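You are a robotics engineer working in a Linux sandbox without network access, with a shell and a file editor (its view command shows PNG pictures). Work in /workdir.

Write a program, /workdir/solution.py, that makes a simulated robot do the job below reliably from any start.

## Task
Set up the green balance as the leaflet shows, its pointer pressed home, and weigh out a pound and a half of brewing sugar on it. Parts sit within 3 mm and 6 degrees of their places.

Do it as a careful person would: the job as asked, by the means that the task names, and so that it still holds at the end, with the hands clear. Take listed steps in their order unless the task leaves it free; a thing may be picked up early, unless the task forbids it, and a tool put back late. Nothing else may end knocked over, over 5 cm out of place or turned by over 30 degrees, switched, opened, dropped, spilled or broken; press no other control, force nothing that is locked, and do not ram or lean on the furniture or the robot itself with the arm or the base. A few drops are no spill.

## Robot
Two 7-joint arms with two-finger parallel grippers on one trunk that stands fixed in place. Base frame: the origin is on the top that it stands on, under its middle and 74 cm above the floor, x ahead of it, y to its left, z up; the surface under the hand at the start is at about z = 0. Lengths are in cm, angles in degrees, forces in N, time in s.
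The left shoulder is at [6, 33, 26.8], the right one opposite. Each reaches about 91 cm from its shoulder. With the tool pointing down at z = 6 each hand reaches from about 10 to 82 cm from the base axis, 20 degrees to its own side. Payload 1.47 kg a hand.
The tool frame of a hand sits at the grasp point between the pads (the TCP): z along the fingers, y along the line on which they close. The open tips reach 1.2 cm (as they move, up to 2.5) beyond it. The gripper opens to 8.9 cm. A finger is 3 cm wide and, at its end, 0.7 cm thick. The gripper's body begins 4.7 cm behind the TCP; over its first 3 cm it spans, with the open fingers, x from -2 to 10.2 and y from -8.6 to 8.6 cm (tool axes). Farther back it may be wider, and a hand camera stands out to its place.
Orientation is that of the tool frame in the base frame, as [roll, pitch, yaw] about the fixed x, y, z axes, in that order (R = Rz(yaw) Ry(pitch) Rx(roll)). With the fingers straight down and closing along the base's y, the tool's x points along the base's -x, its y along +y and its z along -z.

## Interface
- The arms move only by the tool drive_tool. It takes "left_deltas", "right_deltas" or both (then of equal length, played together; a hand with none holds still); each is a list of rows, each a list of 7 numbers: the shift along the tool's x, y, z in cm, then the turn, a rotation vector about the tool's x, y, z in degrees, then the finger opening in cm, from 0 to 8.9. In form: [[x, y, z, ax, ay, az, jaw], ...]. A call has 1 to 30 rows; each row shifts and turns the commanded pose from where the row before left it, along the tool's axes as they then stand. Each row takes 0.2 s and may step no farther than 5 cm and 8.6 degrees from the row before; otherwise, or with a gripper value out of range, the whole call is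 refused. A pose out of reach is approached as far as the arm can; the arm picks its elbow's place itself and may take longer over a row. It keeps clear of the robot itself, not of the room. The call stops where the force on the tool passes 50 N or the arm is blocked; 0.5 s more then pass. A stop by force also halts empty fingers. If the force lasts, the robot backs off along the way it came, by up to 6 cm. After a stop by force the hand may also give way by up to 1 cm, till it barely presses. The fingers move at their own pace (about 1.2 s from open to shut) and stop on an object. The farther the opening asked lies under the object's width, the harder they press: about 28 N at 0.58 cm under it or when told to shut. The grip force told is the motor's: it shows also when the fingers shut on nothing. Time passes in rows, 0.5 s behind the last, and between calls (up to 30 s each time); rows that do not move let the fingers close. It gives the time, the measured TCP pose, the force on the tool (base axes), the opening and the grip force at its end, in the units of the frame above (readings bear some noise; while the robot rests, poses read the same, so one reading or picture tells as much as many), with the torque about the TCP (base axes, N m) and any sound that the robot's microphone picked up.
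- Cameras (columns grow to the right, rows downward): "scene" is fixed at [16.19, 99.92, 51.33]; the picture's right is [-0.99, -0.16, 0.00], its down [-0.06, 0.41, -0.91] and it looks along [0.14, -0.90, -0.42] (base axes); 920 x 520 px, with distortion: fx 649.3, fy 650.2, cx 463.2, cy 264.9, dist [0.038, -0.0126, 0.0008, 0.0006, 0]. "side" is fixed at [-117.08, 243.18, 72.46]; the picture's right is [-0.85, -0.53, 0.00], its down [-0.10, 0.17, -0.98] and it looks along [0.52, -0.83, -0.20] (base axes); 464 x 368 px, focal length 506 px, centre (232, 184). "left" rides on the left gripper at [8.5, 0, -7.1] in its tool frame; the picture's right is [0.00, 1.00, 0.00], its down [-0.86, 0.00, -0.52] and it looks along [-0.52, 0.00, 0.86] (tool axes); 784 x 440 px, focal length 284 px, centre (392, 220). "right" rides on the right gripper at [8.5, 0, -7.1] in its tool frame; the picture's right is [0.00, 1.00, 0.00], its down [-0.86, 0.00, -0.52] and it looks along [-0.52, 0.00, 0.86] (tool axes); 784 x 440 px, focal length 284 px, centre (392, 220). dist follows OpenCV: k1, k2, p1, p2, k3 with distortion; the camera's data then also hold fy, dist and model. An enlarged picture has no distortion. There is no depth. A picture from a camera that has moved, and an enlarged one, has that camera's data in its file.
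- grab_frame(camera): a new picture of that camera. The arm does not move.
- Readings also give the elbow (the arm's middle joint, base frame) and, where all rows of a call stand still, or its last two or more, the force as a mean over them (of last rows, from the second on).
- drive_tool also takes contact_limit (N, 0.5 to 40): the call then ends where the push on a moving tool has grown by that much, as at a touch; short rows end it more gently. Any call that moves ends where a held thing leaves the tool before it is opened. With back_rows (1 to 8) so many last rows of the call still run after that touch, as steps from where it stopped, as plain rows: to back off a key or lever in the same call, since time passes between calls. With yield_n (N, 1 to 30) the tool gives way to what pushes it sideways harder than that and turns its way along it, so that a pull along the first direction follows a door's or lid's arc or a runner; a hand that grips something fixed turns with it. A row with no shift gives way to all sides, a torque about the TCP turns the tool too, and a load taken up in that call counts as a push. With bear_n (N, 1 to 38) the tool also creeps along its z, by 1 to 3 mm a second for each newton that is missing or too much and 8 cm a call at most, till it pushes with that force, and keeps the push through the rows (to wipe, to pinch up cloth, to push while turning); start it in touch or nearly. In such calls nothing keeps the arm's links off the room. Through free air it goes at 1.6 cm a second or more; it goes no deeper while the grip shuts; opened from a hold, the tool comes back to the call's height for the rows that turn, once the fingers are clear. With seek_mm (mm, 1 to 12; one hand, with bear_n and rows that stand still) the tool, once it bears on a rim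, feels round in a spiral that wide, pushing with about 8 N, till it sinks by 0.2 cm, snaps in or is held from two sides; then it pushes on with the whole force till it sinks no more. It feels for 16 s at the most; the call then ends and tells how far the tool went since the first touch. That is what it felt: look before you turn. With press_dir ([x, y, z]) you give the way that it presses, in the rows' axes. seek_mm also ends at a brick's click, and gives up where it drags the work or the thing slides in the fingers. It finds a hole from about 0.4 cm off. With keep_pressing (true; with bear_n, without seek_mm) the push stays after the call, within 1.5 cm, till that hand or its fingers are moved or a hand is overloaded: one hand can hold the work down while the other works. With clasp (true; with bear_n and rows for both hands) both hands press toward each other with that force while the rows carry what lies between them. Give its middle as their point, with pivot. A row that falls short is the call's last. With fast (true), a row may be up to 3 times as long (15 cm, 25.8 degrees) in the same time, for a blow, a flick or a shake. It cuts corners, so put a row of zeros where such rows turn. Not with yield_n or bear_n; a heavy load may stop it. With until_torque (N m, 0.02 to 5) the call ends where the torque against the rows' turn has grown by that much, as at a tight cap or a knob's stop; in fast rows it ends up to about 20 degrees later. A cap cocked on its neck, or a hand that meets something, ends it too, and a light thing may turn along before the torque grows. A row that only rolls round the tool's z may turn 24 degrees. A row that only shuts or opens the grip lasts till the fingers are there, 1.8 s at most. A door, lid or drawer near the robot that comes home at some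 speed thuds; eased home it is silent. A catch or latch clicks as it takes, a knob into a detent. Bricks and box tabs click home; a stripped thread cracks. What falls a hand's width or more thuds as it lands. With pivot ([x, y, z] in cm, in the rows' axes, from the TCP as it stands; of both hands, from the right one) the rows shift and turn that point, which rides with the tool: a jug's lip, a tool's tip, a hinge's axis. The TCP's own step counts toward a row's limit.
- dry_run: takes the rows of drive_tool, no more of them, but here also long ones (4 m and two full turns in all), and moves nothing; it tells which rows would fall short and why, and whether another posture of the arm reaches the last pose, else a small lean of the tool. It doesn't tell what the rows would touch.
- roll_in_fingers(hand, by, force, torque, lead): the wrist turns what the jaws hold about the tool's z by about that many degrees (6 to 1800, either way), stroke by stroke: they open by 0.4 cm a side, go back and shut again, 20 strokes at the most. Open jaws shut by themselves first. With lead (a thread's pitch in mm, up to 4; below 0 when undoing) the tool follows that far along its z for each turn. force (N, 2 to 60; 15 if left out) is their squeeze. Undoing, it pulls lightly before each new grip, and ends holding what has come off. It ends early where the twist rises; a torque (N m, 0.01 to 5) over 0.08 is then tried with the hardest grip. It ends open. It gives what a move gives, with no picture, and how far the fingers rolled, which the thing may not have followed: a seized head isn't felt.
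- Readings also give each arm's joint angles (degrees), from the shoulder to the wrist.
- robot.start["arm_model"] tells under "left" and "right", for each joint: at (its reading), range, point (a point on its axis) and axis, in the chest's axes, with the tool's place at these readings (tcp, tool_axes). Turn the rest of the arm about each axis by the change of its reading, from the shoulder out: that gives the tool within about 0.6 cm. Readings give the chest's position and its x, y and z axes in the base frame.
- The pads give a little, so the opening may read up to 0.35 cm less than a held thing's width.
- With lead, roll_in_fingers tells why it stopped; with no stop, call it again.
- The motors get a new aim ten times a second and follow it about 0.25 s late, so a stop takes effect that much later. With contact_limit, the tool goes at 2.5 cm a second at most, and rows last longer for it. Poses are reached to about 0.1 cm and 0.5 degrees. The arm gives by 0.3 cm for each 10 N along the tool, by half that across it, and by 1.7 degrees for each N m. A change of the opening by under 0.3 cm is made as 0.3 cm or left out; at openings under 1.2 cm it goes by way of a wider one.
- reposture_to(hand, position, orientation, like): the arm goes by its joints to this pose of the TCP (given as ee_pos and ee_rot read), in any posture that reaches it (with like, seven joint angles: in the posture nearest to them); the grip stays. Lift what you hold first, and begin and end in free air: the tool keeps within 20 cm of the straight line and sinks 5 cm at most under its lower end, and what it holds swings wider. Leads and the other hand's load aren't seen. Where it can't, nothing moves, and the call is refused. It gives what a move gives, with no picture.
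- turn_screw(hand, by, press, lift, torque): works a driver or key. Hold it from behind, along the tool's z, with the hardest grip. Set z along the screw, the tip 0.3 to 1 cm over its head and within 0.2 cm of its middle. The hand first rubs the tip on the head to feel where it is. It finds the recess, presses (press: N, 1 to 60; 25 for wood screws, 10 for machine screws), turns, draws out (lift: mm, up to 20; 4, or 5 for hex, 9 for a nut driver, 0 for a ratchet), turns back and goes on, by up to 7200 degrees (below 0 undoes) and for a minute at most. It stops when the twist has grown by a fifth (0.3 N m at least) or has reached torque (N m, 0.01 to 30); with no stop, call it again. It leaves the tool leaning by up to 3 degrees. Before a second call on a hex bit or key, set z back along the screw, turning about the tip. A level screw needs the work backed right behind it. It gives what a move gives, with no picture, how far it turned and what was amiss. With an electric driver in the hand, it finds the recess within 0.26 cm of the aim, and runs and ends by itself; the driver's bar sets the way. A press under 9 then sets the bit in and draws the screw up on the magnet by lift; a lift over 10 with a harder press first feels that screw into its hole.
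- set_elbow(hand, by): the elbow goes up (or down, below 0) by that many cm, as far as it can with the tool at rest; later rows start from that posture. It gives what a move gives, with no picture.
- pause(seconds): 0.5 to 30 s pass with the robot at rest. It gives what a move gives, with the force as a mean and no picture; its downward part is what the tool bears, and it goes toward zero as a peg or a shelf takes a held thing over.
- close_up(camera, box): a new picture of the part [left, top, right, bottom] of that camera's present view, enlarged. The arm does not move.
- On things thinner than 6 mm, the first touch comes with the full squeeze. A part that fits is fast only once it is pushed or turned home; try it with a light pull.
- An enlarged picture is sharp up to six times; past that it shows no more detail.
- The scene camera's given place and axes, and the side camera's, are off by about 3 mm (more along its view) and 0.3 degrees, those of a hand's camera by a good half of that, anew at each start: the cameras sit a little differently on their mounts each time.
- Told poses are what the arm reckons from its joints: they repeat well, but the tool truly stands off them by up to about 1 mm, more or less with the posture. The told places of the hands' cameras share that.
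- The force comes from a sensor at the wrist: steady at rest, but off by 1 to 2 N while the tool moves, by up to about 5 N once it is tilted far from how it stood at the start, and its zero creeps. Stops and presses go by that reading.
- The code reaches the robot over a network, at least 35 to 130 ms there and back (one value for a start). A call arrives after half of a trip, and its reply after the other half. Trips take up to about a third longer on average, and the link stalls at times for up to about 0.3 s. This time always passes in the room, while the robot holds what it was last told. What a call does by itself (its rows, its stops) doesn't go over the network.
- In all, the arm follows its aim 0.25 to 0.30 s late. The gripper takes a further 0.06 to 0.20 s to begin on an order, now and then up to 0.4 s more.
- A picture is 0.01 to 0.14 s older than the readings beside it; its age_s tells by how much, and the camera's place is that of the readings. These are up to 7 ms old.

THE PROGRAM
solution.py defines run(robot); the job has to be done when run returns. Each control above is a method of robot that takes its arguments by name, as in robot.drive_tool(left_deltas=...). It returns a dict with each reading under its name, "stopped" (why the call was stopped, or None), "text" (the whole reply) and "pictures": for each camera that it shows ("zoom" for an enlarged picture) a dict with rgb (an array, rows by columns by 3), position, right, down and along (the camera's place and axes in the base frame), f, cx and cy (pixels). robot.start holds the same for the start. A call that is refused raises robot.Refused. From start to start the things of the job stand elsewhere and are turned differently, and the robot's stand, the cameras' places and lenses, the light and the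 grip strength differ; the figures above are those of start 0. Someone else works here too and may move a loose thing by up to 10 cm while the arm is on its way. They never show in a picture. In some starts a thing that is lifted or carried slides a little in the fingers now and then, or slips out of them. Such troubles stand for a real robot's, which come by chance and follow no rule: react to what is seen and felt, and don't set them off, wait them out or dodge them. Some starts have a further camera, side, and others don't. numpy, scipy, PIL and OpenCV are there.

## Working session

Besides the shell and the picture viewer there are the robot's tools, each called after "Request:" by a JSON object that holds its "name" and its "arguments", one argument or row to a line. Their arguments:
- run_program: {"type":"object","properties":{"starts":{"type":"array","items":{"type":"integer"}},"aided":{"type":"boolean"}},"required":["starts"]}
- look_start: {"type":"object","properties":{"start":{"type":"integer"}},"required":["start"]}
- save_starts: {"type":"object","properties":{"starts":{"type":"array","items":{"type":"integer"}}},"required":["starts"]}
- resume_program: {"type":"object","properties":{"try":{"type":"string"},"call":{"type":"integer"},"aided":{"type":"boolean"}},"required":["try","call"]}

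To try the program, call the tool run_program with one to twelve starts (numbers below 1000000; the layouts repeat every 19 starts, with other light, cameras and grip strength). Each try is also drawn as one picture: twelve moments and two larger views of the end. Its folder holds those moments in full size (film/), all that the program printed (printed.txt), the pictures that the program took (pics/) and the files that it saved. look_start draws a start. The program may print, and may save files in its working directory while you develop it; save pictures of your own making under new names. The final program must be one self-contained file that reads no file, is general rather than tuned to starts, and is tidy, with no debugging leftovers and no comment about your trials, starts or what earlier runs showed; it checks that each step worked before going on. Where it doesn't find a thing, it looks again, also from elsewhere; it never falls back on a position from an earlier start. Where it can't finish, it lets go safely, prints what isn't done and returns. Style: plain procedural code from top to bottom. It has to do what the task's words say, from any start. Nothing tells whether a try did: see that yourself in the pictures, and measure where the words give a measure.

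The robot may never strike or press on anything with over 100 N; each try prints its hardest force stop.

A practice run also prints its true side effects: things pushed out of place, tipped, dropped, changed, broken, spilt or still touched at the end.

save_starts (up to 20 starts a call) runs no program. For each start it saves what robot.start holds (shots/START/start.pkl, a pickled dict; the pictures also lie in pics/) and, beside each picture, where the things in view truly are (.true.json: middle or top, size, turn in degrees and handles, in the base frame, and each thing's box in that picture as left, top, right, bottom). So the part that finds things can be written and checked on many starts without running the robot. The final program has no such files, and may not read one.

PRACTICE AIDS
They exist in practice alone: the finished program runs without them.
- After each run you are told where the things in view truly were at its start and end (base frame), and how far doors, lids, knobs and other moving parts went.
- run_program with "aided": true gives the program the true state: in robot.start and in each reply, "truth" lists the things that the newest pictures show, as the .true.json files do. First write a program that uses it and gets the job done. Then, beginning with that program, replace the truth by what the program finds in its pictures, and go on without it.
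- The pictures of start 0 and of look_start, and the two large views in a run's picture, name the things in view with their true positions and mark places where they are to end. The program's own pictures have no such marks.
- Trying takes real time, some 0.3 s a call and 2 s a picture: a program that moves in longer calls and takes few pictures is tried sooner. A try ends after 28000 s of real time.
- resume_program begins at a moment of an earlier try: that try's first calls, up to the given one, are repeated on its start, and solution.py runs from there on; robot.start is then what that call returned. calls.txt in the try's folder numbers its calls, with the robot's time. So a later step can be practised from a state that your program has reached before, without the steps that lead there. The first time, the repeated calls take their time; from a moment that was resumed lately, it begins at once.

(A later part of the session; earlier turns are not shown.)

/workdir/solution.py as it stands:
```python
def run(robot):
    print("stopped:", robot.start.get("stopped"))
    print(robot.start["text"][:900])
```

Request:
{"name": "resume_program", "arguments": {
  "try": "021_start149",
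  "call": 368
}}

```text
start 149: the program ran to its end; ended at 570 s after 0 calls; force stops 0; side effects: none; picture: runs/023_start149/film.png
truly, at the start (base frame, cm): scale plate middle [45.5, 7.5, 3.8], turned -90.0 degrees; round weight dish middle [21.6, 21.1, 1.8], turned -146.0 degrees; long brass pan middle [30.5, -21.5, 2.4], turned -90.0 degrees; one-pound weight middle [47.3, 26.5, 2.1], turned -84.0 degrees; half-pound weight middle [40.2, 31.5, 1.9], turned -94.0 degrees; half-pound brewing sugar pack middle [24.2, -35.2, 6.8], turned -31.0 degrees; half-pound brewing sugar pack middle [39.2, -35.9, 6.8], turned 81.0 degrees; half-pound brewing sugar pack middle [47.5, -21.5, 6.8], turned -90.0 degrees; red pointer middle [42.8, -17.4, 1.6], turned -8.0 degrees; pan cradle middle [30.5, -10.0, 8.5], turned to 0.0 degrees (shut -5.0, open 5.0); half-pound granulated sugar pack middle [47.5, -12.0, 5.7], turned -90.0 degrees; weight spike middle [30.5, 10.0, 8.8], turned to 0.0 degrees (shut -5.0, open 5.0); balance beam middle [30.5, 0.0, 6.7], turned to -0.0 degrees (shut -4.0, open 4.0); kitchen balance middle [30.5, 0.0, 5.3], turned -90.0 degrees; grey work board middle [35.5, 0.0, 1.1], turned -90.0 degrees; quarter-pound weight middle [47.0, 19.0, 1.8], turned -90.0 degrees
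truly, at the end (base frame, cm): scale plate middle [33.3, -0.1, 11.3], turned -90.0 degrees; round weight dish middle [30.5, 10.0, 9.1], turned -159.0 degrees; long brass pan middle [30.3, -21.5, 2.4], turned -90.0 degrees; one-pound weight middle [47.3, 26.5, 2.1], turned -84.0 degrees; half-pound weight middle [40.2, 31.5, 1.9], turned -94.0 degrees; half-pound brewing sugar pack middle [24.2, -35.2, 6.8], turned -31.0 degrees; half-pound brewing sugar pack middle [39.2, -35.9, 6.8], turned 81.0 degrees; half-pound brewing sugar pack middle [47.6, -21.4, 6.8], turned -91.0 degrees; red pointer middle [30.5, 0.3, 10.1], turned -82.0 degrees; pan cradle middle [30.5, -10.0, 9.2], turned to -4.0 degrees (shut -5.0, open 5.0); balance beam middle [30.5, 0.0, 6.7], turned to 4.0 degrees (shut -4.0, open 4.0); kitchen balance middle [30.5, 0.0, 5.3], turned -90.0 degrees; half-pound granulated sugar pack middle [47.5, -12.0, 5.7], turned -90.0 degrees; grey work board middle [35.5, 0.0, 1.1], turned -90.0 degrees; weight spike middle [30.5, 10.0, 8.1], turned to -4.0 degrees (shut -5.0, open 5.0); quarter-pound weight middle [47.0, 19.0, 1.8], turned -90.0 degrees
truly, parts that move: pan cradle turns from -5 (shut) to 5 (open) degrees: 0 at the start, -4 to 4 on the way, -4 at the end; weight spike turns from -5 (shut) to 5 (open) degrees: 0 at the start, -4 to 4 on the way, -4 at the end; balance beam turns from -4 (shut) to 4 (open) degrees: -0 at the start, -4 to 4 on the way, 4 at the end
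stopped: stopped in row 9 (right hand): the held thing left the tool; the commanded pose is now the measured one
time: 569.8
left_ee_pos: [32.29, 29.78, 28.68]
left_ee_rot: [149.6, -8.5, 5.0]
left_force: [0.9, 0.4, -0.6]
left_ft_torque: [-0.11, 0.09, -0.08]
left_width: 8.88
left_gripper_force: 0.1
left_joint angles: [-6.7, -50.7, -9.7, 152.5, 24.6, 75.6, -16.2]
left_elbow: [-13.41, 31.61, 49.4]
right_ee_pos: [27.07, -21.47, 7.69]
right_ee_rot: [-179.8, 0.0, 0.3]
right_force: [-0.1, 0.6, 0.3]
right_ft_torque: [-0.12, -0.02, -0.02]
right_width: 6.76
right_gripper_force: 0.0
right_joint angles: [9.9, -33.5, 24.3, 172.8, 20.9, 40.0, 14.0]
right_elbow: [-6.32, -33.01, 53.89]
right joints allow a turn about the tool's z of: [140.0, -250.0]
chest position: [0.0, -0.01, 26.81]
chest axes: [[1.0, 0.0, 0.0], [0.0, 1.0, 0.0], [0.0, 0.0, 1.0]]
stopped in row 9 (right hand): the held thing left the tool; the commanded pose is now the measured one
```

Request:
{"name": "resume_program", "arguments": {
  "try": "021_start149",
  "call": 399
}}

```text
start 149: the program ran to its end; ended at 610 s after 0 calls; force stops 0; side effects: bal pan is still touched; picture: runs/024_start149/film.png
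truly, at the start (base frame, cm): scale plate middle [45.5, 7.5, 3.8], turned -90.0 degrees; round weight dish middle [21.6, 21.1, 1.8], turned -146.0 degrees; long brass pan middle [30.5, -21.5, 2.4], turned -90.0 degrees; one-pound weight middle [47.3, 26.5, 2.1], turned -84.0 degrees; half-pound weight middle [40.2, 31.5, 1.9], turned -94.0 degrees; half-pound brewing sugar pack middle [24.2, -35.2, 6.8], turned -31.0 degrees; half-pound brewing sugar pack middle [39.2, -35.9, 6.8], turned 81.0 degrees; half-pound brewing sugar pack middle [47.5, -21.5, 6.8], turned -90.0 degrees; red pointer middle [42.8, -17.4, 1.6], turned -8.0 degrees; pan cradle middle [30.5, -10.0, 8.5], turned to 0.0 degrees (shut -5.0, open 5.0); half-pound granulated sugar pack middle [47.5, -12.0, 5.7], turned -90.0 degrees; weight spike middle [30.5, 10.0, 8.8], turned to 0.0 degrees (shut -5.0, open 5.0); balance beam middle [30.5, 0.0, 6.7], turned to -0.0 degrees (shut -4.0, open 4.0); kitchen balance middle [30.5, 0.0, 5.3], turned -90.0 degrees; grey work board middle [35.5, 0.0, 1.1], turned -90.0 degrees; quarter-pound weight middle [47.0, 19.0, 1.8], turned -90.0 degrees
truly, at the end (base frame, cm): scale plate middle [33.3, -0.1, 11.3], turned -90.0 degrees; round weight dish middle [30.5, 10.0, 9.1], turned -159.0 degrees; long brass pan middle [30.2, -21.5, 6.4], turned -90.0 degrees; one-pound weight middle [47.3, 26.5, 2.1], turned -84.0 degrees; half-pound weight middle [40.2, 31.5, 1.9], turned -94.0 degrees; half-pound brewing sugar pack middle [24.2, -35.2, 6.8], turned -31.0 degrees; half-pound brewing sugar pack middle [39.2, -35.9, 6.8], turned 81.0 degrees; half-pound brewing sugar pack middle [47.6, -21.4, 6.8], turned -91.0 degrees; red pointer middle [30.5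, 0.3, 10.1], turned -82.0 degrees; pan cradle middle [30.5, -10.0, 9.2], turned to -4.0 degrees (shut -5.0, open 5.0); balance beam middle [30.5, 0.0, 6.7], turned to 4.0 degrees (shut -4.0, open 4.0); kitchen balance middle [30.5, 0.0, 5.3], turned -90.0 degrees; half-pound granulated sugar pack middle [47.5, -12.0, 5.7], turned -90.0 degrees; grey work board middle [35.5, 0.0, 1.1], turned -90.0 degrees; weight spike middle [30.5, 10.0, 8.1], turned to -4.0 degrees (shut -5.0, open 5.0); quarter-pound weight middle [47.0, 19.0, 1.8], turned -90.0 degrees
truly, parts that move: pan cradle turns from -5 (shut) to 5 (open) degrees: 0 at the start, -4 to 0 on the way, -4 at the end; weight spike turns from -5 (shut) to 5 (open) degrees: 0 at the start, -4 to 0 on the way, -4 at the end; balance beam turns from -4 (shut) to 4 (open) degrees: -0 at the start, -0 to 4 on the way, 4 at the end
stopped: None
time: 610.4
left_ee_pos: [32.3, 29.76, 28.68]
left_ee_rot: [149.6, -8.5, 5.0]
left_force: [0.9, 0.5, -0.7]
left_mean force: [0.93, 0.28, -0.59]
left_ft_torque: [-0.13, 0.1, -0.1]
left_width: 8.88
left_gripper_force: 0.0
left_joint angles: [-6.7, -50.7, -9.6, 152.5, 24.6, 75.5, -16.1]
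left_elbow: [-13.4, 31.6, 49.41]
right_ee_pos: [26.75, -21.51, 8.0]
right_ee_rot: [179.9, -0.1, 179.6]
right_force: [-0.3, 0.1, -1.8]
right_mean force: [-0.33, -0.06, -1.77]
right_ft_torque: [-0.05, 0.02, -0.02]
right_width: 7.41
right_gripper_force: 17.0
right_joint angles: [10.9, -35.0, 23.5, 173.1, 20.4, 41.5, -164.7]
right_elbow: [-7.02, -33.39, 53.6]
right joints allow a turn about the tool's z of: [130.0, -70.0]
chest position: [0.0, -0.01, 26.81]
chest axes: [[1.0, 0.0, 0.0], [0.0, 1.0, 0.0], [0.0, 0.0, 1.0]]
```

Request:
{"name": "resume_program", "arguments": {
  "try": "022_start162",
  "call": 352
}}

```text
start 162: the program ran to its end; ended at 541 s after 0 calls; force stops 0; side effects: none; picture: runs/025_start162/film.png
truly, at the start (base frame, cm): scale plate middle [40.5, 7.5, 3.8], turned -90.0 degrees; round weight dish middle [20.0, 21.1, 1.8], turned -80.0 degrees; long brass pan middle [17.7, -19.2, 2.4], turned 89.0 degrees; one-pound weight middle [21.6, 34.5, 2.1], turned -154.0 degrees; half-pound weight middle [32.8, 34.4, 1.9], turned 135.0 degrees; half-pound brewing sugar pack middle [21.3, -37.5, 6.8], turned 28.0 degrees; half-pound brewing sugar pack middle [34.6, -33.8, 6.8], turned -105.0 degrees; half-pound brewing sugar pack middle [34.6, -18.3, 6.8], turned 70.0 degrees; red pointer middle [40.5, -4.8, 1.6], turned 46.0 degrees; half-pound granulated sugar pack middle [42.5, -12.0, 5.7], turned -90.0 degrees; weight spike middle [25.5, 10.0, 8.8], turned to -0.0 degrees (shut -5.0, open 5.0); pan cradle middle [25.5, -10.0, 8.5], turned to -0.0 degrees (shut -5.0, open 5.0); balance beam middle [25.5, 0.0, 6.7], turned to 0.0 degrees (shut -4.0, open 4.0); quarter-pound weight middle [42.0, 19.0, 1.8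], turned -90.0 degrees; balance leaflet middle [58.2, 1.1, 13.3], turned -90.0 degrees; kitchen balance middle [25.5, 0.0, 5.3], turned -90.0 degrees
truly, at the end (base frame, cm): scale plate middle [28.3, 0.0, 11.3], turned -90.0 degrees; round weight dish middle [25.6, 10.0, 9.8], turned -81.0 degrees; long brass pan middle [25.6, -10.1, 10.3], turned 90.0 degrees; one-pound weight middle [21.5, 34.5, 2.1], turned -154.0 degrees; half-pound weight middle [32.8, 34.4, 1.9], turned 135.0 degrees; half-pound brewing sugar pack middle [21.3, -37.5, 6.8], turned 28.0 degrees; half-pound brewing sugar pack middle [34.6, -33.8, 6.8], turned -105.0 degrees; half-pound brewing sugar pack middle [34.6, -18.3, 6.8], turned 70.0 degrees; red pointer middle [25.5, 0.0, 10.1], turned -117.0 degrees; weight spike middle [25.5, 10.0, 8.8], turned to 0.3 degrees (shut -5.0, open 5.0); quarter-pound weight middle [42.0, 19.0, 1.8], turned -90.0 degrees; pan cradle middle [25.5, -10.0, 8.4], turned to 0.3 degrees (shut -5.0, open 5.0); half-pound granulated sugar pack middle [42.5, -12.0, 5.7], turned -90.0 degrees; balance beam middle [25.5, 0.0, 6.7], turned to -0.3 degrees (shut -4.0, open 4.0); kitchen balance middle [25.5, 0.0, 5.3], turned -90.0 degrees; grey work board middle [30.5, 0.0, 1.1], turned -90.0 degrees
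truly, parts that move: weight spike turns from -5 (shut) to 5 (open) degrees: -0 at the start, -4 to 4 on the way, 0.3 at the end; pan cradle turns from -5 (shut) to 5 (open) degrees: -0 at the start, -4 to 4 on the way, 0.3 at the end; balance beam turns from -4 (shut) to 4 (open) degrees: 0 at the start, -4 to 4 on the way, -0.3 at the end
stopped: stopped in row 6 (left hand): the held thing left the tool; the commanded pose is now the measured one
time: 541.3
left_ee_pos: [22.02, 34.12, 6.3]
left_ee_rot: [-179.6, -19.7, 134.8]
left_force: [-0.3, 0.0, -0.4]
left_ft_torque: [0.03, -0.06, -0.03]
left_width: 5.28
left_gripper_force: 0.1
left_joint angles: [-0.6, -34.4, 13.0, 175.9, -4.8, 54.2, 147.3]
left_elbow: [-6.33, 31.7, 53.9]
right_ee_pos: [27.41, -29.74, 28.69]
right_ee_rot: [-149.6, -8.5, -5.1]
right_force: [-1.2, 0.6, -0.5]
right_ft_torque: [-0.03, -0.17, -0.11]
right_width: 8.89
right_gripper_force: 0.1
right_joint angles: [-10.5, -62.6, -10.3, 157.1, 22.4, 83.5, -15.0]
right_elbow: [-17.42, -29.62, 44.91]
left joints allow a turn about the tool's z of: [360.0, -40.0]
chest position: [0.01, -0.0, 26.82]
chest axes: [[1.0, 0.0, 0.0], [0.0, 1.0, 0.0], [0.0, 0.0, 1.0]]
stopped in row 6 (left hand): the held thing left the tool; the commanded pose is now the measured one
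```

Request:
{"name": "resume_program", "arguments": {
  "try": "022_start166",
  "call": 261
}}

```text
start 166: the program ran to its end; ended at 418 s after 0 calls; force stops 0; side effects: none; picture: runs/026_start166/film.png
truly, at the start (base frame, cm): scale plate middle [45.5, 7.5, 3.8], turned -90.0 degrees; round weight dish middle [19.8, 29.3, 1.8], turned -39.0 degrees; long brass pan middle [23.0, -22.6, 2.4], turned -69.0 degrees; one-pound weight middle [31.7, 27.4, 2.1], turned 79.0 degrees; half-pound weight middle [35.0, 41.1, 1.6], turned 178.0 degrees; half-pound brewing sugar pack middle [41.1, -37.7, 6.8], turned 41.0 degrees; half-pound brewing sugar pack middle [31.6, -39.5, 6.8], turned -76.0 degrees; half-pound brewing sugar pack middle [46.1, -20.0, 6.8], turned -90.0 degrees; red pointer middle [48.4, 12.4, 1.6], turned 164.0 degrees; weight spike middle [30.5, 10.0, 8.8], turned to -0.0 degrees (shut -5.0, open 5.0); quarter-pound weight middle [47.0, 19.0, 1.8], turned -90.0 degrees; pan cradle middle [30.5, -10.0, 8.5], turned to -0.0 degrees (shut -5.0, open 5.0); balance beam middle [30.5, 0.0, 6.7], turned to 0.0 degrees (shut -4.0, open 4.0); balance leaflet middle [62.5, 0.0, 13.3], turned -90.0 degrees; half-pound granulated sugar pack middle [47.5, -12.0, 5.7], turned -90.0 degrees; kitchen balance middle [30.5, 0.0, 5.3], turned -90.0 degrees
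truly, at the end (base frame, cm): scale plate middle [33.4, 0.0, 11.3], turned -90.0 degrees; round weight dish middle [20.3, 29.0, 1.8], turned -35.0 degrees; long brass pan middle [23.0, -22.6, 2.4], turned -69.0 degrees; one-pound weight middle [31.7, 27.4, 2.1], turned 79.0 degrees; half-pound weight middle [35.0, 41.1, 1.6], turned 178.0 degrees; half-pound brewing sugar pack middle [41.1, -37.7, 6.8], turned 41.0 degrees; half-pound brewing sugar pack middle [31.6, -39.5, 6.8], turned -76.0 degrees; half-pound brewing sugar pack middle [46.1, -20.0, 6.8], turned -90.0 degrees; red pointer middle [30.5, 0.0, 10.1], turned -91.0 degrees; weight spike middle [30.5, 10.0, 8.8], turned to 0.3 degrees (shut -5.0, open 5.0); quarter-pound weight middle [47.0, 19.0, 1.8], turned -90.0 degrees; pan cradle middle [30.5, -10.0, 8.4], turned to 0.3 degrees (shut -5.0, open 5.0); balance beam middle [30.5, 0.0, 6.7], turned to -0.3 degrees (shut -4.0, open 4.0); kitchen balance middle [30.5, 0.0, 5.3], turned -90.0 degrees; grey work board middle [35.5, 0.0, 1.1], turned -90.0 degrees; half-pound granulated sugar pack middle [47.5, -12.0, 5.7], turned -90.0 degrees
truly, parts that move: weight spike turns from -5 (shut) to 5 (open) degrees: -0 at the start, -0 to 4 on the way, 0.3 at the end; pan cradle turns from -5 (shut) to 5 (open) degrees: -0 at the start, -0 to 4 on the way, 0.3 at the end; balance beam turns from -4 (shut) to 4 (open) degrees: 0 at the start, -4 to 0 on the way, -0.3 at the end
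stopped: stopped in row 6 (left hand): the held thing left the tool; the commanded pose is now the measured one
time: 417.6
left_ee_pos: [24.13, 29.75, 6.85]
left_ee_rot: [-180.0, -19.9, 106.6]
left_force: [0.4, 0.3, 0.1]
left_ft_torque: [-0.03, 0.08, 0.04]
left_width: 0.0
left_gripper_force: 22.9
left_joint angles: [4.4, -34.4, 26.5, 174.3, -0.2, 50.7, 131.8]
left_elbow: [-6.8, 31.61, 53.58]
right_ee_pos: [32.35, -29.72, 28.65]
right_ee_rot: [-149.6, -8.8, -5.0]
right_force: [-0.1, 0.5, -0.2]
right_ft_torque: [-0.07, -0.03, -0.01]
right_width: 8.88
right_gripper_force: 0.1
right_joint angles: [-6.2, -50.9, -9.9, 152.8, 24.5, 75.1, -16.0]
right_elbow: [-13.5, -31.79, 49.32]
left joints allow a turn about the tool's z of: [360.0, -50.0]
chest position: [-0.03, 0.0, 26.79]
chest axes: [[1.0, 0.0, 0.0], [0.0, 1.0, 0.0], [0.0, 0.0, 1.0]]
stopped in row 6 (left hand): the held thing left the tool; the commanded pose is now the measured one
```

```bash
cd /workdir && cp dev/final_solution.py solution.py && md5sum solution.py runs/021_start133/solution.py runs/022_start166/solution.py && python -c "import solution; print(solution.run)" && grep -n "truth\|open(\|pickle\|\.save(\|imwrite" solution.py; head -30 solution.py; rm -rf __pycache__
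```

```text
636e381e9dfadb95dfa84e4f733b0aaa  solution.py
636e381e9dfadb95dfa84e4f733b0aaa  runs/021_start133/solution.py
636e381e9dfadb95dfa84e4f733b0aaa  runs/022_start166/solution.py
<function run at 0x7fc23c371620>
"""Sets up the green kitchen balance and weighs out a pound and a half of brewing sugar.

Lengths are in cm, angles in degrees and forces in N; a pose is a 4 x 4 matrix. Every thing is a
set of convex solids, which serves both to fit it to pictures and to keep the hands off it.
"""
import itertools
from functools import lru_cache
from types import SimpleNamespace

import cv2
import numpy as np
from scipy import ndimage
from scipy.spatial import ConvexHull
from scipy.spatial.transform import Rotation

X, Y, Z = np.eye(3)
inverse = np.linalg.inv
length = np.linalg.norm


# ---------------------------------------------------------------------------------------------
# Poses and shapes
# ---------------------------------------------------------------------------------------------

def unit(vectors):
    return vectors / np.maximum(length(vectors, axis=-1, keepdims=True), 1e-9)


def wrap(angle):
    return (angle + 180) % 360 - 180
```

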